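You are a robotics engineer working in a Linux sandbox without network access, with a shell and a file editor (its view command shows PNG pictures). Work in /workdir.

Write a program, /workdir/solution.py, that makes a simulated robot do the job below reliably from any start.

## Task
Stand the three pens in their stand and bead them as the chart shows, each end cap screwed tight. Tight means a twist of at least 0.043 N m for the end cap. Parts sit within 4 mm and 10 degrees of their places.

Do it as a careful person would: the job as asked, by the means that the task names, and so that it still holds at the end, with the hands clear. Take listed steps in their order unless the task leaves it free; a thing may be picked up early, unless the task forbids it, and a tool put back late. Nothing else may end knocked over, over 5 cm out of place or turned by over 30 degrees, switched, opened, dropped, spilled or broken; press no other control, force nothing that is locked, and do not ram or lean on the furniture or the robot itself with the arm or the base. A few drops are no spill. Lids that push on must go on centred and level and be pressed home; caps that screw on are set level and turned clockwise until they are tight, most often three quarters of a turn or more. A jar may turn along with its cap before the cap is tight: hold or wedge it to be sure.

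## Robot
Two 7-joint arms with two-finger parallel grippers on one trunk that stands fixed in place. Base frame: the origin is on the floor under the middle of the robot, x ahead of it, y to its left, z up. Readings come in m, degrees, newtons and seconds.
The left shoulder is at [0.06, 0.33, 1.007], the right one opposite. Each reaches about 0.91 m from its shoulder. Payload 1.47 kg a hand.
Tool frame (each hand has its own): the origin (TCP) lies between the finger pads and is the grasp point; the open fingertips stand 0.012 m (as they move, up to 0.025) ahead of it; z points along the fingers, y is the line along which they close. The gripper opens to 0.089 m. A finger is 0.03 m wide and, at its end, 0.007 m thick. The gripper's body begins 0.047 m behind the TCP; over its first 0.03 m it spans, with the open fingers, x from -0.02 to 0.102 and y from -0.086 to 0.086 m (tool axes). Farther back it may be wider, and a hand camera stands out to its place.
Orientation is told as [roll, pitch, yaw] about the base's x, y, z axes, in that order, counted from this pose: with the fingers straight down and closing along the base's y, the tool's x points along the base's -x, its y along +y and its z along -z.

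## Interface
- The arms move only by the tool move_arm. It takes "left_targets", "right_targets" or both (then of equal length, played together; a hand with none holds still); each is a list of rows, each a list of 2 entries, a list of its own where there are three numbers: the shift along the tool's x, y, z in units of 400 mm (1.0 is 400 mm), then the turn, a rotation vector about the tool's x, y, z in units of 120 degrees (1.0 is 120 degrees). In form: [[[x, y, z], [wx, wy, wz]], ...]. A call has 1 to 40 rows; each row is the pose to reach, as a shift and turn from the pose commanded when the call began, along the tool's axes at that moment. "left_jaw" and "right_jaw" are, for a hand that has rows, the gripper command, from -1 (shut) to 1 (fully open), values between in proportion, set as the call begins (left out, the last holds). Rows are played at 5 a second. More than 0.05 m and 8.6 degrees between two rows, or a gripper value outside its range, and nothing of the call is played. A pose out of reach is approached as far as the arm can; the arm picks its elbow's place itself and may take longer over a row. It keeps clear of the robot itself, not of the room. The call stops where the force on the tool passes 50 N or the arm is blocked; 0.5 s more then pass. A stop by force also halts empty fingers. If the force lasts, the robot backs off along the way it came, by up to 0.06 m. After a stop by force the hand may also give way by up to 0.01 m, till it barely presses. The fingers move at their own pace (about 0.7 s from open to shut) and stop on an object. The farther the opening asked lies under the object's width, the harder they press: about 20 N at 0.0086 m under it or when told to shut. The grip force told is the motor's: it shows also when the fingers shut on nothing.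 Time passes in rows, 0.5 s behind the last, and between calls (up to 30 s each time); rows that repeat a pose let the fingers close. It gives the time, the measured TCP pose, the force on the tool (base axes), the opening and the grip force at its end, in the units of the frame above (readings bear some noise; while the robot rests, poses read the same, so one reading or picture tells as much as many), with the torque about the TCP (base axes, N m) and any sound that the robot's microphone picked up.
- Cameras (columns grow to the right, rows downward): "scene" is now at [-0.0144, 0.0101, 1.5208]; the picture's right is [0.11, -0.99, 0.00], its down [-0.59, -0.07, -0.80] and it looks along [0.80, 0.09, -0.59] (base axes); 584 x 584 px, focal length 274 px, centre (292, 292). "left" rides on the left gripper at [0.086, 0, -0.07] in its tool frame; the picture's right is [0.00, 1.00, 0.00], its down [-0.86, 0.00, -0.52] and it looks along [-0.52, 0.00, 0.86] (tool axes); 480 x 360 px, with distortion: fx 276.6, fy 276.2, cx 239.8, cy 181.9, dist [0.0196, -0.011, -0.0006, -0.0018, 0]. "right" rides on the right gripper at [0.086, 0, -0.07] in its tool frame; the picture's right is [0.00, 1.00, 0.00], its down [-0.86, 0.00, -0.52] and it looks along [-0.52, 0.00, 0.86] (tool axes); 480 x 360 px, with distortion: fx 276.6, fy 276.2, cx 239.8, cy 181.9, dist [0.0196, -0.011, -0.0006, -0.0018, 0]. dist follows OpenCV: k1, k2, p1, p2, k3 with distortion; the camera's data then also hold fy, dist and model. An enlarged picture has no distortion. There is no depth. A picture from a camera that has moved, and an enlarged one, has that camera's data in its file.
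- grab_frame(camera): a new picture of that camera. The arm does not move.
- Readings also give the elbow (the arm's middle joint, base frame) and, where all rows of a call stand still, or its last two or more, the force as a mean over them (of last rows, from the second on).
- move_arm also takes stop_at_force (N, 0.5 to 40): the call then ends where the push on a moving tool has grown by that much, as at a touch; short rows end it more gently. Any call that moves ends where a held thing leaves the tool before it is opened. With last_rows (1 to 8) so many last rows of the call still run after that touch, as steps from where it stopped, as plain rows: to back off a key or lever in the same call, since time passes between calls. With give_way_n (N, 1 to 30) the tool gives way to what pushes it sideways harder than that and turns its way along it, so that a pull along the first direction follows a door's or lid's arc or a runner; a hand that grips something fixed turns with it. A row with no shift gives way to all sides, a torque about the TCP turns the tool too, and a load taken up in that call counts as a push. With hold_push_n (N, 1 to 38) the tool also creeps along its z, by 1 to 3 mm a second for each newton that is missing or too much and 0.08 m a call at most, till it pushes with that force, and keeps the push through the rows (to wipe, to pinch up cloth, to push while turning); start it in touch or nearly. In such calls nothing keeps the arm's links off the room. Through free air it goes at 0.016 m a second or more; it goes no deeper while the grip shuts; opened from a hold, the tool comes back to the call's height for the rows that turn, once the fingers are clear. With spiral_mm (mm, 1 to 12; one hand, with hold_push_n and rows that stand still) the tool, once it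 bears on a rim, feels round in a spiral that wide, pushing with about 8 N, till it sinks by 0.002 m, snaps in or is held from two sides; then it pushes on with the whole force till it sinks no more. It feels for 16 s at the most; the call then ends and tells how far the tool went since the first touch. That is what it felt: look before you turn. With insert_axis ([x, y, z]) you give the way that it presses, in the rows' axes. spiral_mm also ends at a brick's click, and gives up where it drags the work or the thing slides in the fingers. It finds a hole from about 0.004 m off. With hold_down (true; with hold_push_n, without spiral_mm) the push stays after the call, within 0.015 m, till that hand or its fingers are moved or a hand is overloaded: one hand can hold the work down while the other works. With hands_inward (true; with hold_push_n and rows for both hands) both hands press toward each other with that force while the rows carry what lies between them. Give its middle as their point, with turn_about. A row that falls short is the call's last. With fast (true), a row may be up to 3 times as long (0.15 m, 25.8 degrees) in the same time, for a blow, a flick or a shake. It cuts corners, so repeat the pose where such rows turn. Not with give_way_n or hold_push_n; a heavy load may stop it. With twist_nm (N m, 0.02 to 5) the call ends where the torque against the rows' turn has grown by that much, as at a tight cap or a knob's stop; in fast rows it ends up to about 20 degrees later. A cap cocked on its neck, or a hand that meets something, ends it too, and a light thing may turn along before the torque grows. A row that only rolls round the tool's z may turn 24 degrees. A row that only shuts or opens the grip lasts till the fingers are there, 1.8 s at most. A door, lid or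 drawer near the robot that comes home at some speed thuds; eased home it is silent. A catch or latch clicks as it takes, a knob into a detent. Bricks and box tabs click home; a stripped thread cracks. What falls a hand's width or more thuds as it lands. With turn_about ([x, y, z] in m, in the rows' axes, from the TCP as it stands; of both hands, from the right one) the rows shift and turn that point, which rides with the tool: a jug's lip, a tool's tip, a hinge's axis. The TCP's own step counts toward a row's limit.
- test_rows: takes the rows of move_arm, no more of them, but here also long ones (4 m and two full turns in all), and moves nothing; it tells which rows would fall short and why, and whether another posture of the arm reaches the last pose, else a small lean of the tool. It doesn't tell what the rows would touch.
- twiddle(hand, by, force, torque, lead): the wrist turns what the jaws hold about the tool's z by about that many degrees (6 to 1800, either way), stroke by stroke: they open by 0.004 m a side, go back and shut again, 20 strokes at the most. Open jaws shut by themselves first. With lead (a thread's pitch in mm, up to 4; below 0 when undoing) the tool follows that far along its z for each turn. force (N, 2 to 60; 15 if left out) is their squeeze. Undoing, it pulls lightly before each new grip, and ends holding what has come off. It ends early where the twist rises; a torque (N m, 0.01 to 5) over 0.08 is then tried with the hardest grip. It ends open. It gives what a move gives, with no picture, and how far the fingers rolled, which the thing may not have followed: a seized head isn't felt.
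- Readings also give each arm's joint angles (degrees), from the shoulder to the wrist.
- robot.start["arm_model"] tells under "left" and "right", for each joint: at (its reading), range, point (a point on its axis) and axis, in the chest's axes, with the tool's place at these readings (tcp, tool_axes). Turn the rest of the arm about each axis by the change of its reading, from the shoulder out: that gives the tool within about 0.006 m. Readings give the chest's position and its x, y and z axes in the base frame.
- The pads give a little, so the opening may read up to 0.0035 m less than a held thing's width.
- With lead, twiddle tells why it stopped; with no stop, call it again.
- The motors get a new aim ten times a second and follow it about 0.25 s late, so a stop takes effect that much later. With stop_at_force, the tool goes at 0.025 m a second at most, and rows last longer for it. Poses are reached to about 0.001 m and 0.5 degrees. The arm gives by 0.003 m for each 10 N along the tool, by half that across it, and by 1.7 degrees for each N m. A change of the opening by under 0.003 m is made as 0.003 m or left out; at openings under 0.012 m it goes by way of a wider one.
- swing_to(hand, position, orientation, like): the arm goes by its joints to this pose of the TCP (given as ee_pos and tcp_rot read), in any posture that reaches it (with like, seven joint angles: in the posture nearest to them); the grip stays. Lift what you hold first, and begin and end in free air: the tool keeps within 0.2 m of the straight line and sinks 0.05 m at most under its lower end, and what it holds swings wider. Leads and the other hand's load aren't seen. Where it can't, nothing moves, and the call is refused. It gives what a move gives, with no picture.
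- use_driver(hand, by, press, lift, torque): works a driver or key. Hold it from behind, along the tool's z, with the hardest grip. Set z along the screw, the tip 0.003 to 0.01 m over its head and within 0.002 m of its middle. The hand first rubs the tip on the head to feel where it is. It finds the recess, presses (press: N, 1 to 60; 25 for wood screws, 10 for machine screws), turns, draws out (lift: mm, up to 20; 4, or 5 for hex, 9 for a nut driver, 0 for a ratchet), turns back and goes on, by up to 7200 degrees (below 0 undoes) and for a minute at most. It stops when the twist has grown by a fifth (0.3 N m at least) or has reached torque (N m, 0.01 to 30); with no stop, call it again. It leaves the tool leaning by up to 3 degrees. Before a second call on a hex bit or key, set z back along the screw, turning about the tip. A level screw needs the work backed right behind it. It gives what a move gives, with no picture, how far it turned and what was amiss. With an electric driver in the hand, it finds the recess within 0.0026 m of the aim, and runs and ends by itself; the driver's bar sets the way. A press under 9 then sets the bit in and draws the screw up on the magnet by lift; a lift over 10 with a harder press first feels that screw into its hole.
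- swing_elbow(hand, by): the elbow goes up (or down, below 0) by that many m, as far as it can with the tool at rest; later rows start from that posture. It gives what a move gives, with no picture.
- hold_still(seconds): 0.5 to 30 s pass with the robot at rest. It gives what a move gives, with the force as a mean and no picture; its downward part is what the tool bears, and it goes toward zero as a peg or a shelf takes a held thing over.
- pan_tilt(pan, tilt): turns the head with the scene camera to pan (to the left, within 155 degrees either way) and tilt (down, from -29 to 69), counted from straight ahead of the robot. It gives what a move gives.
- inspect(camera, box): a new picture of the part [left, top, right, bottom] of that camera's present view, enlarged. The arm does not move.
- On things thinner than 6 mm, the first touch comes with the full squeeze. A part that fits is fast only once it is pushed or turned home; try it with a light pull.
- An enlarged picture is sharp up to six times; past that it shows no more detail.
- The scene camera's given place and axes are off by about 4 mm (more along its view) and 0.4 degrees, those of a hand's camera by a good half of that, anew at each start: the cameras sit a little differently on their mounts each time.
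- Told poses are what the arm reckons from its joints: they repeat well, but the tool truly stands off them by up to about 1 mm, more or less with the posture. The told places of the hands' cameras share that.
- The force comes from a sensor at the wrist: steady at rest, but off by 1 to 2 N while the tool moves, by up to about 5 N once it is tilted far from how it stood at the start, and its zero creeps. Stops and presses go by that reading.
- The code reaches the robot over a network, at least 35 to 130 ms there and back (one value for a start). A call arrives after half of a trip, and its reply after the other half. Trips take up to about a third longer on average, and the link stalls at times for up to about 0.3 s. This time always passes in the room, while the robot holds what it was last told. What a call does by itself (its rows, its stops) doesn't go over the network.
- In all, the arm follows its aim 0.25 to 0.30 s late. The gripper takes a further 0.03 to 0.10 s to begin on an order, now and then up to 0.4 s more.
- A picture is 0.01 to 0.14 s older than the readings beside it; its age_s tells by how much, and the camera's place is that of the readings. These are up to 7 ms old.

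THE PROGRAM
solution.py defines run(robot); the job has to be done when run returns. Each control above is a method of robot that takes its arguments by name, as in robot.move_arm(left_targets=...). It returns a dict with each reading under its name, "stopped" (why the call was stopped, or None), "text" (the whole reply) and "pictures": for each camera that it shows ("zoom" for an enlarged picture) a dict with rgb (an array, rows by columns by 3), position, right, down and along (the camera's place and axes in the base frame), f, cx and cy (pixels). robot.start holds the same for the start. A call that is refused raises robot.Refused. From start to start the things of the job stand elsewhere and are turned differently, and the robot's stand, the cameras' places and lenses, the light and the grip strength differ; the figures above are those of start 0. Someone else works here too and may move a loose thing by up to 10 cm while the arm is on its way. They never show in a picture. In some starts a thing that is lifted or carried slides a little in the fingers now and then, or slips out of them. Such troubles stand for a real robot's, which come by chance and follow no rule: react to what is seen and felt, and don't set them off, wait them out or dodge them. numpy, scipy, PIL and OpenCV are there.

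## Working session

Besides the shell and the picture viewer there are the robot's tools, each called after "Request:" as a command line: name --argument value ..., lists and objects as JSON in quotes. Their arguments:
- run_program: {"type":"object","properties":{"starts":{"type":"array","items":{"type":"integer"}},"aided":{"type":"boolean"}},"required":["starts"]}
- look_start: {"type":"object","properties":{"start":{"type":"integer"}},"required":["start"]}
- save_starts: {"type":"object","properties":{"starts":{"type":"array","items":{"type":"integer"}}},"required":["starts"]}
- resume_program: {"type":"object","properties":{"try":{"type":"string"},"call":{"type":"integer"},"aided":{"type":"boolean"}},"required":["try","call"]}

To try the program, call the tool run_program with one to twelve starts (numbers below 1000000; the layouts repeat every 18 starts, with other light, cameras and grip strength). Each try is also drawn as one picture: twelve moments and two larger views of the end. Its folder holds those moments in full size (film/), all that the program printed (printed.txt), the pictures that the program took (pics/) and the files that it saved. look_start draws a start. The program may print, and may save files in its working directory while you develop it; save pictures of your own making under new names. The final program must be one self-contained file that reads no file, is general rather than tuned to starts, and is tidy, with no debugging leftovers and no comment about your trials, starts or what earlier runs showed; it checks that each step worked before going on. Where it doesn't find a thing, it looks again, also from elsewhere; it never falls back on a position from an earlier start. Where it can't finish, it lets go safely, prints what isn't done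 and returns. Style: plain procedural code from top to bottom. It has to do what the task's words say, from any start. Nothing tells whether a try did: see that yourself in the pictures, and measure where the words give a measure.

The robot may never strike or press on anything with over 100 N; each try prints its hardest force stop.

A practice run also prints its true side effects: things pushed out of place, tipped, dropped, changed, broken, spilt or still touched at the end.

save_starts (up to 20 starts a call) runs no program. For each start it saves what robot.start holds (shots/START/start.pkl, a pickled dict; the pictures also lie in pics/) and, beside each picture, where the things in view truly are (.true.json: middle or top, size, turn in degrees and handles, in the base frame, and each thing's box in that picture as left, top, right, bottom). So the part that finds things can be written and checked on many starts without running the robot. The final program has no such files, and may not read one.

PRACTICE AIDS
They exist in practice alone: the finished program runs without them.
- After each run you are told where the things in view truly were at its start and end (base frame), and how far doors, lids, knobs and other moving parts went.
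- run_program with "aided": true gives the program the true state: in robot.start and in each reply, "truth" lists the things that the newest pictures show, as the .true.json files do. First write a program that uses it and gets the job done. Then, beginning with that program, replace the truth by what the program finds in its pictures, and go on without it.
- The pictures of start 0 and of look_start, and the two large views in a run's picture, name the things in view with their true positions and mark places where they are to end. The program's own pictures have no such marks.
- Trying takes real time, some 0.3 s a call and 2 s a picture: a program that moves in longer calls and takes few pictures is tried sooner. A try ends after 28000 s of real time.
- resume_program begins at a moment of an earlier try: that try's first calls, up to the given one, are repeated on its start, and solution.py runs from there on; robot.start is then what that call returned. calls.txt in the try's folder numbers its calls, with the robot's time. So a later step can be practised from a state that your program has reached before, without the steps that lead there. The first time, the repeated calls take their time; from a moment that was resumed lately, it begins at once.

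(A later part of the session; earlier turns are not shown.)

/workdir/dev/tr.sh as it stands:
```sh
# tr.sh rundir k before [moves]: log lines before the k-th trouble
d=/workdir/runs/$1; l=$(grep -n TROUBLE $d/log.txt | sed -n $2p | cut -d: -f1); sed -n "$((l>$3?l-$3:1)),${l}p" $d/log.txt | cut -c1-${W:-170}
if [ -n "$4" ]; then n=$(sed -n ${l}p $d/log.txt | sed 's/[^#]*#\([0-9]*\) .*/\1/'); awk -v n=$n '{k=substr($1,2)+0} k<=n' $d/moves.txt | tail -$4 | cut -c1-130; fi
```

Request:
run_program --starts '[46,47,48,49,50,51,52,53,54,58,59,63]' --aided true

```text
start 46: the program ran to its end; ended at 1531 s after 916 calls; force stops 0; side effects: none; picture: runs/031_start46/film.png
truly, at the start (base frame, m): pen stand middle [0.771, 0.027, 0.771], turned 94.0 degrees; pink pen middle [0.753, 0.312, 0.771], turned 0.0 degrees; pink round bead middle [0.73, -0.226, 0.758], turned 119.0 degrees; gold spacer bead middle [0.666, 0.168, 0.754], turned -16.0 degrees; white cube bead middle [0.621, -0.283, 0.757], turned -90.0 degrees; gold spacer bead middle [0.732, -0.103, 0.754], turned 66.0 degrees; pink round bead middle [0.624, 0.441, 0.748], turned -15.0 degrees; teal pen middle [0.797, 0.312, 0.771], turned 0.0 degrees; gold spacer bead middle [0.635, -0.079, 0.754], turned 112.0 degrees; teal round bead middle [0.617, 0.148, 0.758], turned -42.0 degrees; yellow cube bead middle [0.673, -0.283, 0.757], turned -90.0 degrees; white round bead middle [0.647, -0.167, 0.758], turned -10.0 degrees; gold spacer bead middle [0.71, -0.138, 0.754], turned -176.0 degrees; purple pen middle [0.709, 0.312, 0.771], turned 0.0 degrees; purple round bead middle [0.673, -0.233, 0.758], turned -90.0 degrees; blue barrel bead middle [0.621, -0.233, 0.762], turned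 -90.0 degrees
truly, at the end (base frame, m): pen stand middle [0.766, 0.021, 0.771], turned 93.0 degrees; pink pen middle [0.76, 0.086, 0.833], turned -39.0 degrees; pink round bead middle [0.759, 0.087, 0.846], turned 135.0 degrees; gold spacer bead middle [0.759, 0.087, 0.859], turned -30.0 degrees; gold spacer bead middle [0.768, -0.043, 0.899], turned 166.0 degrees; pink round bead middle [0.757, 0.088, 0.895], turned 105.0 degrees; teal pen middle [0.763, 0.02, 0.833], turned -41.0 degrees; gold spacer bead middle [0.76, 0.018, 0.899], turned 128.0 degrees; teal round bead middle [0.762, 0.019, 0.855], turned -53.0 degrees; yellow cube bead middle [0.762, 0.018, 0.871], turned -59.0 degrees; white round bead middle [0.761, 0.018, 0.887], turned -2.0 degrees; gold spacer bead middle [0.757, 0.087, 0.883], turned 178.0 degrees; purple pen middle [0.768, -0.043, 0.833], turned -54.0 degrees; purple round bead middle [0.768, -0.043, 0.846], turned -87.0 degrees; blue barrel bead middle [0.768, -0.043, 0.866], turned -89.0 degrees; white round bead middle [0.768, -0.043, 0.887], turned -125.0 degrees
343 s: the left hand did not get to its place (stopped in row 3 (left hand): the held thing left the tool; the commanded pose is now the measured one)
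done -0.4071 [(6, True), (6, True), (5, True)]

start 47: the program ran to its end; ended at 1477 s after 925 calls; force stops 0; side effects: none; picture: runs/031_start47/film.png
truly, at the start (base frame, m): pen stand middle [0.808, -0.021, 0.771], turned -91.0 degrees; pink pen middle [0.769, 0.26, 0.771], turned -1.0 degrees; pink round bead middle [0.759, -0.376, 0.758], turned -100.0 degrees; gold spacer bead middle [0.648, 0.234, 0.754], turned -179.0 degrees; white cube bead middle [0.625, -0.333, 0.757], turned -91.0 degrees; gold spacer bead middle [0.624, -0.137, 0.754], turned 134.0 degrees; pink round bead middle [0.545, 0.308, 0.748], turned 178.0 degrees; teal pen middle [0.813, 0.259, 0.771], turned -1.0 degrees; gold spacer bead middle [0.67, -0.228, 0.754], turned -81.0 degrees; teal round bead middle [0.555, 0.361, 0.748], turned -68.0 degrees; yellow cube bead middle [0.677, -0.334, 0.757], turned -91.0 degrees; white round bead middle [0.628, -0.183, 0.758], turned -91.0 degrees; gold spacer bead middle [0.617, -0.234, 0.754], turned -55.0 degrees; purple pen middle [0.725, 0.261, 0.771], turned -1.0 degrees; purple round bead middle [0.678, -0.284, 0.758], turned -91.0 degrees; blue barrel bead middle [0.626, -0.283, 0.762], turned -91.0 degrees
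truly, at the end (base frame, m): pen stand middle [0.808, -0.017, 0.771], turned -91.0 degrees; pink pen middle [0.808, 0.048, 0.833], turned -21.0 degrees; gold spacer bead middle [0.81, -0.013, 0.899], turned 66.0 degrees; gold spacer bead middle [0.805, 0.049, 0.883], turned 147.0 degrees; pink round bead middle [0.805, 0.05, 0.895], turned 170.0 degrees; teal pen middle [0.809, -0.015, 0.833], turned -53.0 degrees; gold spacer bead middle [0.806, 0.049, 0.859], turned -20.0 degrees; teal round bead middle [0.809, -0.015, 0.855], turned -117.0 degrees; yellow cube bead middle [0.809, -0.014, 0.871], turned -84.0 degrees; white round bead middle [0.81, -0.013, 0.887], turned -94.0 degrees; gold spacer bead middle [0.809, -0.015, 0.842], turned -69.0 degrees; purple pen middle [0.806, -0.082, 0.833], turned -56.0 degrees; purple round bead middle [0.806, -0.082, 0.846], turned -73.0 degrees; blue barrel bead middle [0.805, -0.083, 0.866], turned -83.0 degrees; white round bead middle [0.805, -0.083, 0.887], turned -128.0 degrees; gold spacer bead middle [0.805, -0.083, 0.899], turned 43.0 degrees
212 s: the left hand was stopped on its way up
done -0.3751 [(6, True), (6, True), (5, True)]

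start 48: the program ran to its end; ended at 1462 s after 983 calls; force stops 0; side effects: none; picture: runs/031_start48/film.png
truly, at the start (base frame, m): pen stand middle [0.79, 0.002, 0.771], turned 43.0 degrees; pink pen middle [0.753, 0.312, 0.771], turned 0.0 degrees; pink round bead middle [0.717, -0.23, 0.758], turned -178.0 degrees; gold spacer bead middle [0.565, 0.429, 0.744], turned 13.0 degrees; white cube bead middle [0.621, -0.283, 0.757], turned -90.0 degrees; gold spacer bead middle [0.626, -0.169, 0.754], turned 11.0 degrees; pink round bead middle [0.641, 0.442, 0.748], turned -80.0 degrees; teal pen middle [0.797, 0.312, 0.771], turned 0.0 degrees; gold spacer bead middle [0.634, -0.117, 0.754], turned -106.0 degrees; teal round bead middle [0.661, 0.197, 0.758], turned -54.0 degrees; yellow cube bead middle [0.673, -0.283, 0.757], turned -90.0 degrees; white round bead middle [0.659, -0.077, 0.758], turned -170.0 degrees; gold spacer bead middle [0.716, -0.156, 0.754], turned -23.0 degrees; purple pen middle [0.709, 0.312, 0.771], turned 0.0 degrees; purple round bead middle [0.673, -0.233, 0.758], turned -90.0 degrees; blue barrel bead middle [0.621, -0.233, 0.762], turned -90.0 degrees
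truly, at the end (base frame, m): pen stand middle [0.77, 0.006, 0.771], turned 57.0 degrees; pink pen middle [0.805, 0.063, 0.833], turned -34.0 degrees; pink round bead middle [0.805, 0.064, 0.846], turned -179.0 degrees; gold spacer bead middle [0.74, -0.05, 0.899], turned 41.0 degrees; white cube bead middle [0.805, 0.065, 0.871], turned -80.0 degrees; gold spacer bead middle [0.805, 0.065, 0.883], turned 3.0 degrees; pink round bead middle [0.805, 0.066, 0.895], turned -63.0 degrees; teal pen middle [0.768, 0.006, 0.833], turned -20.0 degrees; gold spacer bead middle [0.768, 0.006, 0.842], turned -116.0 degrees; teal round bead middle [0.768, 0.006, 0.855], turned -53.0 degrees; yellow cube bead middle [0.767, 0.006, 0.871], turned -79.0 degrees; white round bead middle [0.767, 0.006, 0.887], turned -174.0 degrees; gold spacer bead middle [0.805, 0.064, 0.859], turned -28.0 degrees; purple pen middle [0.737, -0.05, 0.833], turned -32.0 degrees; purple round bead middle [0.738, -0.049, 0.846], turned -59.0 degrees; blue barrel bead middle [0.738, -0.049, 0.866], turned -75.0 degrees
done -0.3829 [(6, True), (6, True), (5, True)]

start 49: the program ran to its end; ended at 1376 s after 868 calls; force stops 0; side effects: none; picture: runs/031_start49/film.png
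truly, at the start (base frame, m): pen stand middle [0.798, 0.032, 0.771], turned -90.0 degrees; pink pen middle [0.753, 0.312, 0.771], turned 0.0 degrees; pink round bead middle [0.725, -0.283, 0.758], turned -90.0 degrees; gold spacer bead middle [0.638, 0.451, 0.744], turned -62.0 degrees; white cube bead middle [0.621, -0.283, 0.757], turned -90.0 degrees; gold spacer bead middle [0.71, -0.076, 0.754], turned -67.0 degrees; pink round bead middle [0.54, 0.232, 0.748], turned 12.0 degrees; teal pen middle [0.797, 0.312, 0.771], turned 0.0 degrees; gold spacer bead middle [0.621, -0.099, 0.754], turned 31.0 degrees; teal round bead middle [0.639, 0.151, 0.758], turned -153.0 degrees; yellow cube bead middle [0.673, -0.283, 0.757], turned -90.0 degrees; white round bead middle [0.795, -0.157, 0.758], turned -151.0 degrees; gold spacer bead middle [0.703, -0.136, 0.754], turned -121.0 degrees; purple pen middle [0.709, 0.312, 0.771], turned 0.0 degrees; purple round bead middle [0.673, -0.233, 0.758], turned -90.0 degrees; blue barrel bead middle [0.621, -0.233, 0.762], turned -90.0 degrees
truly, at the end (base frame, m): pen stand middle [0.8, 0.029, 0.771], turned -91.0 degrees; pink pen middle [0.799, 0.095, 0.833], turned -23.0 degrees; pink round bead middle [0.798, 0.095, 0.846], turned -59.0 degrees; gold spacer bead middle [0.801, -0.035, 0.899], turned -97.0 degrees; white cube bead middle [0.797, 0.096, 0.871], turned -63.0 degrees; gold spacer bead middle [0.796, 0.031, 0.899], turned -56.0 degrees; pink round bead middle [0.796, 0.096, 0.895], turned -5.0 degrees; teal pen middle [0.798, 0.03, 0.833], turned -29.0 degrees; gold spacer bead middle [0.798, 0.03, 0.842], turned 19.0 degrees; teal round bead middle [0.798, 0.03, 0.855], turned -142.0 degrees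; yellow cube bead middle [0.796, 0.031, 0.871], turned -64.0 degrees; white round bead middle [0.796, 0.031, 0.887], turned -133.0 degrees; purple pen middle [0.8, -0.035, 0.833], turned -52.0 degrees; purple round bead middle [0.8, -0.036, 0.846], turned -65.0 degrees; blue barrel bead middle [0.8, -0.035, 0.866], turned -91.0 degrees; white round bead middle [0.801, -0.035, 0.887], turned -34.0 degrees
done -0.3519 [(6, True), (6, True), (5, True)]

start 50: the program ran to its end; ended at 1352 s after 865 calls; force stops 0; side effects: none; picture: runs/031_start50/film.png
truly, at the start (base frame, m): pen stand middle [0.798, -0.018, 0.771], turned -90.0 degrees; pink pen middle [0.753, 0.262, 0.771], turned 0.0 degrees; pink round bead middle [0.727, -0.369, 0.758], turned 158.0 degrees; gold spacer bead middle [0.535, 0.32, 0.744], turned 167.0 degrees; white cube bead middle [0.621, -0.333, 0.757], turned -90.0 degrees; gold spacer bead middle [0.821, -0.15, 0.754], turned -123.0 degrees; pink round bead middle [0.599, 0.198, 0.758], turned 9.0 degrees; teal pen middle [0.797, 0.262, 0.771], turned 0.0 degrees; gold spacer bead middle [0.632, -0.211, 0.754], turned -81.0 degrees; teal round bead middle [0.625, 0.293, 0.758], turned 142.0 degrees; yellow cube bead middle [0.673, -0.333, 0.757], turned -90.0 degrees; white round bead middle [0.643, -0.163, 0.758], turned -10.0 degrees; gold spacer bead middle [0.702, -0.142, 0.754], turned -24.0 degrees; purple pen middle [0.709, 0.262, 0.771], turned 0.0 degrees; purple round bead middle [0.673, -0.283, 0.758], turned -90.0 degrees; blue barrel bead middle [0.621, -0.283, 0.762], turned -90.0 degrees
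truly, at the end (base frame, m): pen stand middle [0.795, -0.019, 0.771], turned -91.0 degrees; pink pen middle [0.797, 0.048, 0.833], turned -24.0 degrees; gold spacer bead middle [0.791, -0.081, 0.899], turned 134.0 degrees; gold spacer bead middle [0.793, -0.024, 0.899], turned -129.0 degrees; pink round bead middle [0.797, 0.049, 0.846], turned 6.0 degrees; teal pen middle [0.794, -0.021, 0.833], turned -53.0 degrees; gold spacer bead middle [0.799, 0.05, 0.883], turned -57.0 degrees; teal round bead middle [0.794, -0.022, 0.855], turned 112.0 degrees; yellow cube bead middle [0.793, -0.023, 0.871], turned -74.0 degrees; white round bead middle [0.793, -0.024, 0.887], turned -15.0 degrees; gold spacer bead middle [0.793, -0.021, 0.842], turned -6.0 degrees; purple pen middle [0.793, -0.083, 0.833], turned -55.0 degrees; purple round bead middle [0.792, -0.083, 0.846], turned -80.0 degrees; blue barrel bead middle [0.792, -0.083, 0.866], turned -80.0 degrees; white round bead middle [0.792, -0.081, 0.886], turned 38.0 degrees; gold spacer bead middle [0.799, 0.049, 0.859], turned 143.0 degrees
done -0.373 [(6, True), (6, True), (5, True)]

start 51: the program ran to its end; ended at 1408 s after 896 calls; force stops 0; side effects: none; picture: runs/031_start51/film.png
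truly, at the start (base frame, m): pen stand middle [0.798, -0.018, 0.771], turned -90.0 degrees; pink pen middle [0.753, 0.262, 0.771], turned 0.0 degrees; pink round bead middle [0.74, -0.384, 0.758], turned -49.0 degrees; gold spacer bead middle [0.66, 0.172, 0.754], turned -85.0 degrees; white cube bead middle [0.621, -0.333, 0.757], turned -90.0 degrees; gold spacer bead middle [0.619, -0.228, 0.754], turned 15.0 degrees; pink round bead middle [0.543, 0.168, 0.749], turned -62.0 degrees; teal pen middle [0.797, 0.262, 0.771], turned 0.0 degrees; gold spacer bead middle [0.664, -0.153, 0.754], turned 95.0 degrees; teal round bead middle [0.59, 0.107, 0.758], turned -66.0 degrees; yellow cube bead middle [0.673, -0.333, 0.757], turned -90.0 degrees; white round bead middle [0.695, -0.193, 0.758], turned -1.0 degrees; gold spacer bead middle [0.763, -0.194, 0.754], turned -108.0 degrees; purple pen middle [0.709, 0.262, 0.771], turned 0.0 degrees; purple round bead middle [0.673, -0.283, 0.758], turned -90.0 degrees; blue barrel bead middle [0.621, -0.283, 0.762], turned -90.0 degrees
truly, at the end (base frame, m): pen stand middle [0.798, -0.019, 0.771], turned -90.0 degrees; pink pen middle [0.797, 0.046, 0.833], turned -32.0 degrees; gold spacer bead middle [0.797, 0.047, 0.883], turned -97.0 degrees; gold spacer bead middle [0.797, -0.017, 0.842], turned -4.0 degrees; pink round bead middle [0.796, 0.047, 0.896], turned -76.0 degrees; teal pen middle [0.797, -0.017, 0.833], turned -67.0 degrees; gold spacer bead middle [0.795, -0.013, 0.899], turned 109.0 degrees; teal round bead middle [0.796, -0.015, 0.855], turned -103.0 degrees; yellow cube bead middle [0.796, -0.014, 0.871], turned -90.0 degrees; white round bead middle [0.796, -0.014, 0.887], turned -12.0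 degrees; gold spacer bead middle [0.796, 0.047, 0.859], turned -72.0 degrees; purple pen middle [0.799, -0.085, 0.833], turned -57.0 degrees; purple round bead middle [0.799, -0.085, 0.846], turned -82.0 degrees; blue barrel bead middle [0.8, -0.085, 0.866], turned -81.0 degrees; white round bead middle [0.8, -0.086, 0.887], turned -37.0 degrees; gold spacer bead middle [0.8, -0.086, 0.899], turned 46.0 degrees
1021 s: the fingers missed the purple round
done -0.3748 [(6, True), (6, True), (5, True)]

start 52: the program ran to its end; ended at 1362 s after 862 calls; force stops 0; side effects: none; picture: runs/031_start52/film.png
truly, at the start (base frame, m): pen stand middle [0.798, 0.032, 0.771], turned -90.0 degrees; pink pen middle [0.753, 0.312, 0.771], turned 0.0 degrees; pink round bead middle [0.735, -0.257, 0.758], turned -90.0 degrees; gold spacer bead middle [0.642, 0.136, 0.754], turned 39.0 degrees; white cube bead middle [0.621, -0.283, 0.757], turned -90.0 degrees; gold spacer bead middle [0.641, -0.095, 0.754], turned -176.0 degrees; pink round bead middle [0.574, 0.192, 0.758], turned -147.0 degrees; teal pen middle [0.797, 0.312, 0.771], turned 0.0 degrees; gold spacer bead middle [0.673, -0.133, 0.754], turned 26.0 degrees; teal round bead middle [0.541, 0.294, 0.748], turned 71.0 degrees; yellow cube bead middle [0.673, -0.283, 0.757], turned -90.0 degrees; white round bead middle [0.621, -0.133, 0.758], turned -90.0 degrees; gold spacer bead middle [0.756, -0.165, 0.754], turned -78.0 degrees; purple pen middle [0.709, 0.312, 0.771], turned 0.0 degrees; purple round bead middle [0.673, -0.233, 0.758], turned -90.0 degrees; blue barrel bead middle [0.621, -0.233, 0.762], turned -90.0 degrees
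truly, at the end (base frame, m): pen stand middle [0.799, 0.03, 0.771], turned -90.0 degrees; pink pen middle [0.797, 0.094, 0.833], turned -9.0 degrees; pink round bead middle [0.796, 0.093, 0.846], turned -52.0 degrees; gold spacer bead middle [0.797, 0.031, 0.842], turned 46.0 degrees; gold spacer bead middle [0.8, -0.039, 0.899], turned 153.0 degrees; pink round bead middle [0.794, 0.092, 0.895], turned -125.0 degrees; teal pen middle [0.797, 0.03, 0.833], turned -38.0 degrees; gold spacer bead middle [0.794, 0.032, 0.899], turned 29.0 degrees; teal round bead middle [0.796, 0.031, 0.855], turned 49.0 degrees; yellow cube bead middle [0.796, 0.032, 0.871], turned -67.0 degrees; white round bead middle [0.795, 0.032, 0.887], turned -85.0 degrees; purple pen middle [0.8, -0.037, 0.833], turned -72.0 degrees; purple round bead middle [0.799, -0.038, 0.846], turned -103.0 degrees; blue barrel bead middle [0.799, -0.038, 0.866], turned -116.0 degrees; white round bead middle [0.8, -0.039, 0.887], turned 32.0 degrees; end cap middle [0.8, -0.039, 0.912], turned -27.0 degrees
done -0.35 [(6, True), (6, True), (5, True)]

start 53: the program ran to its end; ended at 1474 s after 974 calls; force stops 0; side effects: none; picture: runs/031_start53/film.png
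truly, at the start (base frame, m): pen stand middle [0.798, 0.032, 0.771], turned -90.0 degrees; pink pen middle [0.753, 0.312, 0.771], turned 0.0 degrees; pink round bead middle [0.764, -0.323, 0.758], turned 104.0 degrees; gold spacer bead middle [0.528, 0.322, 0.744], turned 158.0 degrees; white cube bead middle [0.621, -0.283, 0.757], turned -90.0 degrees; gold spacer bead middle [0.67, -0.108, 0.754], turned 33.0 degrees; pink round bead middle [0.533, 0.365, 0.748], turned 5.0 degrees; teal pen middle [0.797, 0.312, 0.771], turned 0.0 degrees; gold spacer bead middle [0.62, -0.085, 0.754], turned 147.0 degrees; teal round bead middle [0.645, 0.206, 0.758], turned 94.0 degrees; yellow cube bead middle [0.673, -0.283, 0.757], turned -90.0 degrees; white round bead middle [0.715, -0.095, 0.758], turned -136.0 degrees; gold spacer bead middle [0.765, -0.16, 0.754], turned -52.0 degrees; purple pen middle [0.709, 0.312, 0.771], turned 0.0 degrees; purple round bead middle [0.673, -0.233, 0.758], turned -90.0 degrees; blue barrel bead middle [0.621, -0.233, 0.762], turned -90.0 degrees
truly, at the end (base frame, m): pen stand middle [0.798, 0.029, 0.771], turned -90.0 degrees; pink pen middle [0.795, 0.093, 0.833], turned -23.0 degrees; gold spacer bead middle [0.793, 0.031, 0.899], turned 135.0 degrees; gold spacer bead middle [0.797, -0.04, 0.899], turned 31.0 degrees; pink round bead middle [0.792, 0.092, 0.895], turned -6.0 degrees; teal pen middle [0.796, 0.03, 0.833], turned -37.0 degrees; gold spacer bead middle [0.795, 0.031, 0.842], turned -144.0 degrees; teal round bead middle [0.795, 0.03, 0.855], turned 91.0 degrees; yellow cube bead middle [0.794, 0.031, 0.871], turned -61.0 degrees; white round bead middle [0.797, -0.039, 0.886], turned -140.0 degrees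; gold spacer bead middle [0.794, 0.093, 0.859], turned 3.0 degrees; purple pen middle [0.797, -0.037, 0.833], turned -53.0 degrees; purple round bead middle [0.797, -0.038, 0.846], turned -57.0 degrees; blue barrel bead middle [0.797, -0.039, 0.866], turned -84.0 degrees; white round bead middle [0.794, 0.031, 0.887], turned -135.0 degrees; gold spacer bead middle [0.793, 0.092, 0.883], turned -18.0 degrees
688 s: the right hand was stopped on its way up
done -0.3499 [(6, True), (6, True), (5, True)]

start 54: the program ran to its end; ended at 1414 s after 917 calls; force stops 0; side effects: none; picture: runs/031_start54/film.png
truly, at the start (base frame, m): pen stand middle [0.798, 0.082, 0.771], turned -90.0 degrees; pink pen middle [0.753, 0.362, 0.771], turned 0.0 degrees; pink round bead middle [0.753, -0.263, 0.758], turned 171.0 degrees; gold spacer bead middle [0.58, 0.356, 0.754], turned -146.0 degrees; white cube bead middle [0.621, -0.233, 0.757], turned -90.0 degrees; gold spacer bead middle [0.623, -0.092, 0.754], turned 70.0 degrees; pink round bead middle [0.58, 0.432, 0.758], turned 97.0 degrees; teal pen middle [0.797, 0.362, 0.771], turned 0.0 degrees; gold spacer bead middle [0.672, -0.081, 0.754], turned -6.0 degrees; teal round bead middle [0.662, 0.261, 0.758], turned 120.0 degrees; yellow cube bead middle [0.673, -0.233, 0.757], turned -90.0 degrees; white round bead middle [0.64, -0.059, 0.758], turned -6.0 degrees; gold spacer bead middle [0.673, -0.133, 0.754], turned -90.0 degrees; purple pen middle [0.709, 0.362, 0.771], turned 0.0 degrees; purple round bead middle [0.673, -0.183, 0.758], turned -90.0 degrees; blue barrel bead middle [0.621, -0.183, 0.762], turned -90.0 degrees
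truly, at the end (base frame, m): pen stand middle [0.799, 0.078, 0.771], turned -90.0 degrees; pink pen middle [0.798, 0.143, 0.833], turned -7.0 degrees; gold spacer bead middle [0.797, 0.077, 0.842], turned -153.0 degrees; pink round bead middle [0.795, 0.144, 0.895], turned 67.0 degrees; teal pen middle [0.797, 0.077, 0.833], turned -15.0 degrees; teal round bead middle [0.796, 0.076, 0.855], turned 121.0 degrees; white round bead middle [0.795, 0.013, 0.886], turned 0.0 degrees; gold spacer bead middle [0.795, 0.013, 0.899], turned 105.0 degrees; purple pen middle [0.797, 0.013, 0.833], turned -19.0 degrees; purple round bead middle [0.796, 0.013, 0.846], turned -11.0 degrees; blue barrel bead middle [0.796, 0.013, 0.866], turned -67.0 degrees; end cap middle [0.795, 0.144, 0.912], turned -164.0 degrees; end cap middle [0.794, 0.013, 0.912], turned -134.0 degrees; pen rest middle [0.753, 0.392, 0.761], turned -90.0 degrees; polishing cloth middle [0.918, -0.425, 0.758], its own corners [[0.826, -0.37, 0.751], [0.824, -0.438, 0.747], [0.995, -0.459, 0.741], [1.01, -0.359, 0.742]], 27% lying open
199 s: the right hand was stopped on its way up
done -0.3479 [(6, True), (6, True), (5, True)]

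start 58: the program ran to its end; ended at 2315 s after 1525 calls; force stops 0; side effects: none; picture: runs/031_start58/film.png
truly, at the start (base frame, m): pen stand middle [0.807, 0.021, 0.771], turned -90.0 degrees; pink pen middle [0.761, 0.302, 0.771], turned 0.0 degrees; pink round bead middle [0.726, -0.237, 0.758], turned -168.0 degrees; gold spacer bead middle [0.566, 0.401, 0.747], turned -89.0 degrees; white cube bead middle [0.631, -0.294, 0.757], turned -90.0 degrees; gold spacer bead middle [0.631, -0.084, 0.754], turned -60.0 degrees; pink round bead middle [0.546, 0.16, 0.748], turned -62.0 degrees; teal pen middle [0.805, 0.302, 0.771], turned 0.0 degrees; gold spacer bead middle [0.711, -0.122, 0.754], turned -40.0 degrees; teal round bead middle [0.622, 0.402, 0.758], turned 70.0 degrees; yellow cube bead middle [0.683, -0.294, 0.757], turned -90.0 degrees; white round bead middle [0.816, -0.164, 0.758], turned 22.0 degrees; gold spacer bead middle [0.633, -0.132, 0.754], turned 127.0 degrees; purple pen middle [0.717, 0.301, 0.771], turned 0.0 degrees; purple round bead middle [0.683, -0.244, 0.758], turned -90.0 degrees; blue barrel bead middle [0.631, -0.244, 0.762], turned -90.0 degrees
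truly, at the end (base frame, m): pen stand middle [0.808, 0.015, 0.771], turned -91.0 degrees; pink pen middle [0.807, 0.079, 0.833], turned -44.0 degrees; pink round bead middle [0.806, 0.078, 0.846], turned -154.0 degrees; gold spacer bead middle [0.812, -0.049, 0.899], turned -38.0 degrees; gold spacer bead middle [0.802, 0.013, 0.899], turned -44.0 degrees; pink round bead middle [0.804, 0.076, 0.895], turned -80.0 degrees; teal pen middle [0.805, 0.014, 0.833], turned -21.0 degrees; teal round bead middle [0.804, 0.014, 0.855], turned 42.0 degrees; gold spacer bead middle [0.805, 0.014, 0.842], turned 142.0 degrees; purple pen middle [0.809, -0.049, 0.833], turned -46.0 degrees; purple round bead middle [0.81, -0.048, 0.846], turned -84.0 degrees; blue barrel bead middle [0.811, -0.049, 0.866], turned 136.0 degrees; white round bead middle [0.803, 0.013, 0.887], turned 170.0 degrees; end cap middle [0.802, 0.013, 0.912], turned -29.0 degrees; end cap middle [0.804, 0.076, 0.912], turned -29.0 degrees; pen rest middle [0.76, 0.331, 0.761], turned -90.0 degrees
1137 s: no gold spacer is to be found
1439 s: the end cap came off the purple pen
1715 s: no end cap is to be found
2001 s: no end cap is to be found
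2314 s: no end cap is to be found
done -0.392 [(6, True), (6, True), (4, False)]

start 59: the program ran to its end; ended at 1363 s after 908 calls; force stops 0; side effects: none; picture: runs/031_start59/film.png
truly, at the start (base frame, m): pen stand middle [0.798, 0.032, 0.771], turned -90.0 degrees; pink pen middle [0.753, 0.312, 0.771], turned 0.0 degrees; pink round bead middle [0.742, -0.303, 0.758], turned 138.0 degrees; gold spacer bead middle [0.646, 0.321, 0.754], turned -29.0 degrees; white cube bead middle [0.621, -0.283, 0.757], turned -90.0 degrees; gold spacer bead middle [0.793, -0.17, 0.754], turned -122.0 degrees; pink round bead middle [0.652, 0.145, 0.758], turned -132.0 degrees; teal pen middle [0.797, 0.312, 0.771], turned 0.0 degrees; gold spacer bead middle [0.628, -0.138, 0.754], turned 132.0 degrees; teal round bead middle [0.629, 0.402, 0.758], turned 165.0 degrees; yellow cube bead middle [0.673, -0.283, 0.757], turned -90.0 degrees; white round bead middle [0.623, -0.096, 0.758], turned 19.0 degrees; gold spacer bead middle [0.754, -0.146, 0.754], turned 46.0 degrees; purple pen middle [0.709, 0.312, 0.771], turned 0.0 degrees; purple round bead middle [0.673, -0.233, 0.758], turned -90.0 degrees; blue barrel bead middle [0.621, -0.233, 0.762], turned -90.0 degrees
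truly, at the end (base frame, m): pen stand middle [0.797, 0.03, 0.771], turned -91.0 degrees; pink pen middle [0.796, 0.096, 0.833], turned -4.0 degrees; pink round bead middle [0.795, 0.096, 0.846], turned -160.0 degrees; gold spacer bead middle [0.794, -0.033, 0.899], turned -74.0 degrees; pink round bead middle [0.793, 0.097, 0.895], turned -109.0 degrees; teal pen middle [0.795, 0.029, 0.833], turned -38.0 degrees; gold spacer bead middle [0.792, 0.029, 0.899], turned 151.0 degrees; teal round bead middle [0.794, 0.029, 0.855], turned 138.0 degrees; yellow cube bead middle [0.793, 0.029, 0.871], turned -54.0 degrees; white round bead middle [0.792, 0.029, 0.887], turned 36.0 degrees; purple pen middle [0.795, -0.034, 0.833], turned -53.0 degrees; purple round bead middle [0.795, -0.034, 0.846], turned -79.0 degrees; blue barrel bead middle [0.795, -0.034, 0.866], turned -91.0 degrees; white round bead middle [0.794, -0.033, 0.887], turned -31.0 degrees; gold spacer bead middle [0.795, 0.03, 0.842], turned -17.0 degrees; end cap middle [0.792, 0.029, 0.912], turned -40.0 degrees
349 s: the fingers missed the end cap
done -0.3871 [(6, True), (6, True), (5, True)]

start 63: the program ran to its end; ended at 1586 s after 940 calls; force stops 1, the hardest at 50 N; side effects: none; picture: runs/031_start63/film.png
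truly, at the start (base frame, m): pen stand middle [0.803, -0.124, 0.771], turned 173.0 degrees; pink pen middle [0.753, 0.212, 0.771], turned 0.0 degrees; pink round bead middle [0.772, -0.34, 0.758], turned -91.0 degrees; gold spacer bead middle [0.568, 0.181, 0.754], turned -127.0 degrees; white cube bead middle [0.621, -0.383, 0.757], turned -90.0 degrees; gold spacer bead middle [0.623, -0.183, 0.754], turned -130.0 degrees; pink round bead middle [0.576, 0.363, 0.748], turned 72.0 degrees; teal pen middle [0.797, 0.212, 0.771], turned 0.0 degrees; gold spacer bead middle [0.75, -0.224, 0.754], turned -40.0 degrees; teal round bead middle [0.664, 0.142, 0.758], turned -153.0 degrees; yellow cube bead middle [0.673, -0.383, 0.757], turned -90.0 degrees; white round bead middle [0.621, -0.273, 0.758], turned -59.0 degrees; gold spacer bead middle [0.75, -0.276, 0.754], turned 35.0 degrees; purple pen middle [0.709, 0.212, 0.771], turned 0.0 degrees; purple round bead middle [0.673, -0.333, 0.758], turned -90.0 degrees; blue barrel bead middle [0.621, -0.333, 0.762], turned -90.0 degrees
truly, at the end (base frame, m): pen stand middle [0.777, -0.13, 0.771], turned 179.0 degrees; pink pen middle [0.841, -0.13, 0.833], turned -91.0 degrees; pink round bead middle [0.84, -0.128, 0.846], turned -41.0 degrees; gold spacer bead middle [0.71, -0.126, 0.899], turned -158.0 degrees; white cube bead middle [0.84, -0.127, 0.871], turned -37.0 degrees; gold spacer bead middle [0.775, -0.134, 0.899], turned -114.0 degrees; pink round bead middle [0.839, -0.126, 0.895], turned -41.0 degrees; teal pen middle [0.776, -0.132, 0.833], turned -34.0 degrees; gold spacer bead middle [0.775, -0.133, 0.842], turned 19.0 degrees; teal round bead middle [0.775, -0.133, 0.855], turned -174.0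 degrees; yellow cube bead middle [0.775, -0.133, 0.871], turned -23.0 degrees; white round bead middle [0.775, -0.134, 0.887], turned -6.0 degrees; gold spacer bead middle [0.84, -0.128, 0.859], turned 103.0 degrees; purple pen middle [0.711, -0.127, 0.833], turned -63.0 degrees; purple round bead middle [0.711, -0.127, 0.846], turned -77.0 degrees; blue barrel bead middle [0.711, -0.127, 0.866], turned -78.0 degrees
1288 s: the right hand did not get to its place (stopped in row 4 (right hand): the force on the tool passed its limit at 50 N (the readings are from after the stop); the commanded pose is now the measured one)
done -0.4361 [(6, True), (6, True), (5, True)]
```

```bash
cd /workdir; grep -h screwed runs/031_*/log.txt | cut -d' ' -f3- | tr -d "'," | awk '{s=$0; sub(/\[.*\| /,"",s); n=gsub(/\|/,"|"); print $2, n, s}' | cut -d' ' -f1,2,5- | paste - - ; sh dev/tr.sh 031_start58 1 32; sh dev/tr.sh 031_start58 2 30
```

```text
1502 1 17 2 15 1 2 8 2 3] 28.4	1466 1 2 4 4 0 1 1 1 2] 27.9
1523 1 7 2 39 3 10 3 9 7] 27.9	1464 1 7 3 2 4 1 1 1 0] 23.7
1516 1 7 5 6 9 2 9 13 12] 23.8	1533 1 13 14 16 22 20 1 2 3] 24.1
1498 1 12 4 4 2 8 1 1 1] 28.5	1466 1 4 10 3 2 3 1 1 2] 28.0
1563 1 22 18 17 1 22 23 6 1] 28.0	1528 1 4 4 40 6 1 0 0 4] 27.8
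1480 1 11 4 4 1 7 2 4 1] 27.7	1528 1 31 12 14 13 6 4 1 5] 27.7
1482 1 2 3 16 2 6 1 5 1] 27.7	1544 1 10 16 16 12 5 14 3 13] 27.8
1537 1 35 5 23 1 1 5 12 4] 28.0	1490 1 4 12 2 1 1 1 6 1] 27.6
1528 1 6 2 7 9 9 9 10 12] 27.7	1603 1 23 21 25 1 16 17 15 17] 27.6
1580 1 65 3 14 1 12 19 1 2] 20.0	1579 1 24 19 26 2 20 1 2 1] 20.2
1569 1 35 40 4 4 9 1 16 16] 20.0	1486 1 20 3 5 2 1 1 1 1] 27.5
1511 1 16 16 23 1 2 1 1 2] 26.9	1581 1 20 27 26 1 14 1 20 25] 28.4
1488 1 4 13 5 1 12 2 2 1] 27.9	1474 1 2 2 5 1 1 1 1 2] 27.5
1489 1 10 7 2 1 1 4 1 1] 28.1	1571 1 31 7 48 1 2 2 5 1] 27.6
1485 1 4 8 22 1 1 1 1 1] 27.7	1501 1 2 14 23 1 2 2 1 1] 23.1
1519 1 1 2 1 2 2 4 2 1] 24.5	1551 1 11 13 13 10 14 1 12 13] 24.0
1503 1 47 2 5 4 1 1 2 1] 27.7	1564 1 46 4 18 1 1 1 2 2] 27.9
1513 1 6 14 12 1 7 3 10 9] 27.8	
1002 #670 pick blue barrel 0.0200 None [-0.1  0.3  0.4]
1008 #675 stand right [ [812.   16.7] y91.0 t0 s0.60 c1.00]
1012 #679 under [ [812.8 -48.6] y0.0 t0 s0.58 c0.90]
1012 #679 tip purple 1 [-0.1 -0.1  0. ] 0.55 off 0.6
1012 #680 held 0.71 [-0.1  0.1]
1019 #682 lower blue barrel 0.0551 0.0558 [-0.1  0.1] False [0.3, -2.2, 0.0]
1022 #687 top blue barrel [ [814.3 -48. ] y0.0 t0 s0.60 c0.92]
1029 #693 examine right white round [white round [ 816.  -164.7] y0.0 t0 s0.74 c1.00] [0. 0.] 0.60
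1029 #693 bore 0.22 (0, 0)
1029 #693 grasp 0.0035 -2 [ 6.5  0.  -5. ]
1034 #696 pick white round 0.0172 None [ 0.  -0.1  0.9]
1041 #702 stand right [ [812.   16.7] y91.0 t0 s0.57 c1.00]
1044 #706 under [ [814.3 -48. ] y0.0 t0 s0.61 c0.91]
1044 #706 tip purple 2 [ 1.2  0.2 -0.5] 0.54 off 0.7
1044 #707 held 0.57 [-1.  -0.1]
1050 #709 lower white round 0.0311 0.0314 [ 0.2 -0. ] False [0.5, -1.8, -0.1]
1053 #714 top white round [ [814.6 -48.3] y0.0 t0 s0.71 c1.00]
1064 #720 rim [3.5 0.  0. ] [ True  True]
1064 #721 examine left gold spacer [gold spacer [565.8 401.3] y0.0 t90 s0.79 c0.97] [-2.8 -2.7] 0.26
1064 #721 relay 0.0027 0 -15 60 15 [27.   0.  -3.4] [0.611 0.24  0.75 ]
1073 #726 pick gold spacer 0.0136 None [-0.3  0.4  0.6]
1089 #737 examine left gold spacer [gold spacer [594.7 241.7] y80.0 t90 s0.17 c0.37] [-16.5   1.8] 0.10
1098 #743 examine right yellow cube [yellow cube [ 852.7 -443.9] y81.0 t0 s0.40 c1.00] [12.2 -1.7] 0.05
1108 #749 parts end cap [664. -58. 758.] 0.51; white cube [846. 141. 758.] 0.30; white cube [ 849. -356.  758.] 0.28; white cube [847. 398. 758.] 0.27; white cube [846. -
1108 #750 parts end cap [664. -58. 758.] 0.51; white cube [846. 141. 758.] 0.30; white cube [ 849. -356.  758.] 0.28; white cube [847. 398. 758.] 0.27; white cube [846. -
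1114 #754 parts end cap [664. -58. 758.] 0.51; white cube [846. 141. 758.] 0.30; white cube [ 849. -356.  758.] 0.28; white cube [847. 398. 758.] 0.27; white cube [846. -
1114 #755 parts end cap [664. -58. 758.] 0.51; white cube [846. 141. 758.] 0.30; white cube [ 849. -356.  758.] 0.28; white cube [847. 398. 758.] 0.27; white cube [846. -
1125 #761 parts end cap [664. -58. 758.] 0.51; white cube [846. 141. 758.] 0.30; white cube [ 849. -356.  758.] 0.28; white cube [847. 398. 758.] 0.27; white cube [846. -
1125 #762 parts end cap [664. -58. 758.] 0.51; white cube [846. 141. 758.] 0.30; white cube [ 849. -356.  758.] 0.28; white cube [847. 398. 758.] 0.27; white cube [846. -
1131 #766 parts end cap [664. -58. 758.] 0.51; white cube [846. 141. 758.] 0.30; white cube [ 849. -356.  758.] 0.28; white cube [847. 398. 758.] 0.27; white cube [846. -
1131 #767 parts end cap [664. -58. 758.] 0.51; white cube [846. 141. 758.] 0.30; white cube [ 849. -356.  758.] 0.28; white cube [847. 398. 758.] 0.27; white cube [846. -
1137 #771 examine right gold spacer [yellow cube [ 845.  -461.3] y39.0 t0 s0.43 c0.99] [-1.2  2.2] 0.04
1137 #771 TROUBLE no gold spacer is to be found
1108 #750 parts end cap [664. -58. 758.] 0.51; white cube [846. 141. 758.] 0.30; white cube [ 849. -356.  758.] 0.28; white cube [847. 398. 758.] 0.27; white cube [846. -
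1114 #754 parts end cap [664. -58. 758.] 0.51; white cube [846. 141. 758.] 0.30; white cube [ 849. -356.  758.] 0.28; white cube [847. 398. 758.] 0.27; white cube [846. -
1114 #755 parts end cap [664. -58. 758.] 0.51; white cube [846. 141. 758.] 0.30; white cube [ 849. -356.  758.] 0.28; white cube [847. 398. 758.] 0.27; white cube [846. -
1125 #761 parts end cap [664. -58. 758.] 0.51; white cube [846. 141. 758.] 0.30; white cube [ 849. -356.  758.] 0.28; white cube [847. 398. 758.] 0.27; white cube [846. -
1125 #762 parts end cap [664. -58. 758.] 0.51; white cube [846. 141. 758.] 0.30; white cube [ 849. -356.  758.] 0.28; white cube [847. 398. 758.] 0.27; white cube [846. -
1131 #766 parts end cap [664. -58. 758.] 0.51; white cube [846. 141. 758.] 0.30; white cube [ 849. -356.  758.] 0.28; white cube [847. 398. 758.] 0.27; white cube [846. -
1131 #767 parts end cap [664. -58. 758.] 0.51; white cube [846. 141. 758.] 0.30; white cube [ 849. -356.  758.] 0.28; white cube [847. 398. 758.] 0.27; white cube [846. -
1137 #771 examine right gold spacer [yellow cube [ 845.  -461.3] y39.0 t0 s0.43 c0.99] [-1.2  2.2] 0.04
1137 #771 TROUBLE no gold spacer is to be found
1145 #784 parts gold spacer [586. 245. 755.] 0.62; end cap [664. -58. 758.] 0.51; white cube [846. 137. 758.] 0.30; white cube [848. 398. 758.] 0.30; white cube [ 849. -3
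1154 #787 rim [-3.5  0.   0. ] [False  True]
1154 #788 examine left gold spacer [gold spacer [587.2 243.6] y0.0 t0 s0.90 c0.93] [ 0.8 -1.3] 0.77
1154 #788 grasp 0.0035 -1 [ 3.5  0.  -2.8]
1159 #791 pick gold spacer 0.0140 None [-0.5 -0.2  0.3]
1165 #796 stand left [ [809.   17.3] y90.5 t0 s0.63 c1.00]
1169 #800 under [ [813.8 -47.7] y0.0 t0 s0.56 c1.00]
1169 #800 tip purple 3 [ 5.2 -0.3 -3. ] 0.54 off 0.3
1169 #801 held 0.71 [0.5 0.1]
1173 #803 lower gold spacer 0.0147 0.0150 [-0.1 -0.3] False [-0.4, -0.4, -0.6]
1176 #808 top gold spacer [ [813.5 -48.6] y0.0 t0 s0.75 c0.95]
1190 #815 examine right end cap [end cap [666.5 -59.7] y0.0 t0 s0.54 c1.00] [ 2.2 -1.8] 0.29
1190 #815 grasp 0.0035 -4 [ 4.5  0.  -5.4]
1194 #818 pick end cap 0.0128 None [ 0.4 -0.1  0.6]
1204 #825 stand left [ [809.   17.3] y91.0 t0 s0.62 c1.00]
1213 #829 hold left 0.0050 0.0108 -27 None
1213 #829 cap right -4.376384836171759 60.62361516382824
1222 #835 under [ [814.  -50.1] y0.0 t0 s0.67 c0.71]
1222 #835 tip purple 4 [ 2.2 -2.2  4. ] 0.52 off 2.1
1222 #836 held 0.63 [-0.3  0.2]
1226 #838 lower end cap 0.0064 0.0032 [-0.2 -0.1] True [1.4, -0.6, 0.9]
1439 #957 TROUBLE the end cap came off the purple pen
```

```bash
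cd /workdir; sh dev/tr.sh 031_start63 1 12 8; grep -n "drag\|stand right\|stand left" runs/031_start63/log.txt | awk '/drag/{print; getline; print; getline; print}' | cut -c1-120
```

```text
1248 #751 examine left gold spacer [gold spacer [566.6 179.3] y0.0 t0 s0.85 c0.93] [-1.8  0.5] 0.74
1248 #751 grasp 0.0035 -3 [ 3.5  0.  -2.8]
1253 #754 pick gold spacer 0.0132 None [ 0.4 -0.1  0. ]
1260 #759 stand left [ [ 700.7 -112.1] y-6.5 t0 s0.52 c1.00]
1264 #763 under [ [ 635.5 -104.8] y0.0 t0 s0.73 c1.00]
1264 #763 tip purple 3 [ 0.   0.8 -1. ] 0.59 off 1.1
1264 #764 held 0.67 [ 0.2 -1.7]
1268 #766 lower gold spacer 0.0147 0.0142 [0.1 0.3] False [-0.6, 2.1, 0.0]
1272 #771 top gold spacer [ [ 635.8 -103.3] y0.0 t0 s0.83 c0.45]
1285 #777 examine right end cap [end cap [666.  -43.3] y0.0 t0 s0.60 c0.90] [-0.2 11. ] 0.41
1285 #777 grasp 0.0012 -46 [ 8.3  0.  -2.1]
   #778 stopped: stopped in row 4 (right hand): the force on the tool passed its limit at 50 N (the readings are from after the stop); the commanded pose is now the me
1288 #778 TROUBLE the right hand did not get to its place (stopped in row 4 (right hand): the force on the tool passed its limit at 50 N (the readings are from after the 
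#769 1271 move_ left [ 0.601 -0.075  0.951] q[ 34  22   6 118  16 -13 -16] e[0.19 0.24 1.26] F[-0.3, 1.8, -0.3] w0.0253
#770 1272 move_ left [ 0.58  -0.062  0.978] q[ 36  15   4 123  17 -11 -16] e[0.16 0.25 1.28] F[-0.2, 2.1, -0.6] w0.0253
#772 1274 move_ left [ 0.582 -0.063  0.978] q[ 44  15  -5 120  16  -2 -14] e[0.15 0.25 1.28] F[-0.1, 1.7, -0.3] w0.0253
#773 1276 swing left [0.537 0.528 1.028] q[-21 -16  -2 146  -1   3   1] e[0.03 0.32 1.3 ] F[0.2, 0.4, -0.5] w0.0253
#774 1278 move_ left [0.537 0.527 1.028] q[-21 -15  -2 146  -1   3   1] e[0.03 0.32 1.3 ] F[0.5, 0.6, -0.6] w0.0255
#775 1280 swing right [ 0.659 -0.058  1.009] q[ 24  12   0 118   0   3   0] e[ 0.16 -0.28  1.28] F[-0.2, 1.2, 0.0] w0.0323
#776 1285 move_ right [ 0.659 -0.05   0.829] q[ 70  47 -45 103 -31  22  94] e[ 0.18 -0.12  1.18] F[0.1, 0.9, 0.1] w0.0504
#778 1288 move_ right [ 0.657 -0.04   0.808] q[ 62  44 -37 102 -28  20  84] e[ 0.2  -0.14  1.19] F[0.0, 1.4, 0.4] w0.0224
15:81 #57 drag 0.0963 teal right [-0.056  0.021  0.   ]
16:93 #64 stand right [ [ 803.  -121.7] y-7.0 t0 s0.55 c1.00]
18:113 #75 stand right [ [739.9 -99.2] y-7.0 t0 s0.54 c1.00]
19:113 #75 drag 0.0152 teal right [-0.028 -0.01   0.   ]
20:117 #78 stand right [ [739.9 -98.5] y-7.5 t0 s0.54 c1.00]
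22:136 #90 stand right [ [ 709.7 -107.4] y-7.0 t0 s0.53 c1.00]
212:1530 #907 drag 0.0779 purple right [ 0.056 -0.021  0.   ]
213:1539 #913 stand right [ [ 702.3 -113. ] y-5.0 t0 s0.50 c1.00]
215:1559 #924 stand right [ [ 763.6 -129.5] y-1.5 t0 s0.49 c1.00]
216:1559 #924 drag 0.0152 purple right [0.015 0.    0.   ]
217:1563 #927 stand right [ [ 763.6 -129.5] y-1.5 t0 s0.49 c1.00]
219:1580 #938 stand right [ [ 777.2 -128.3] y-2.0 t0 s0.50 c1.00]
```

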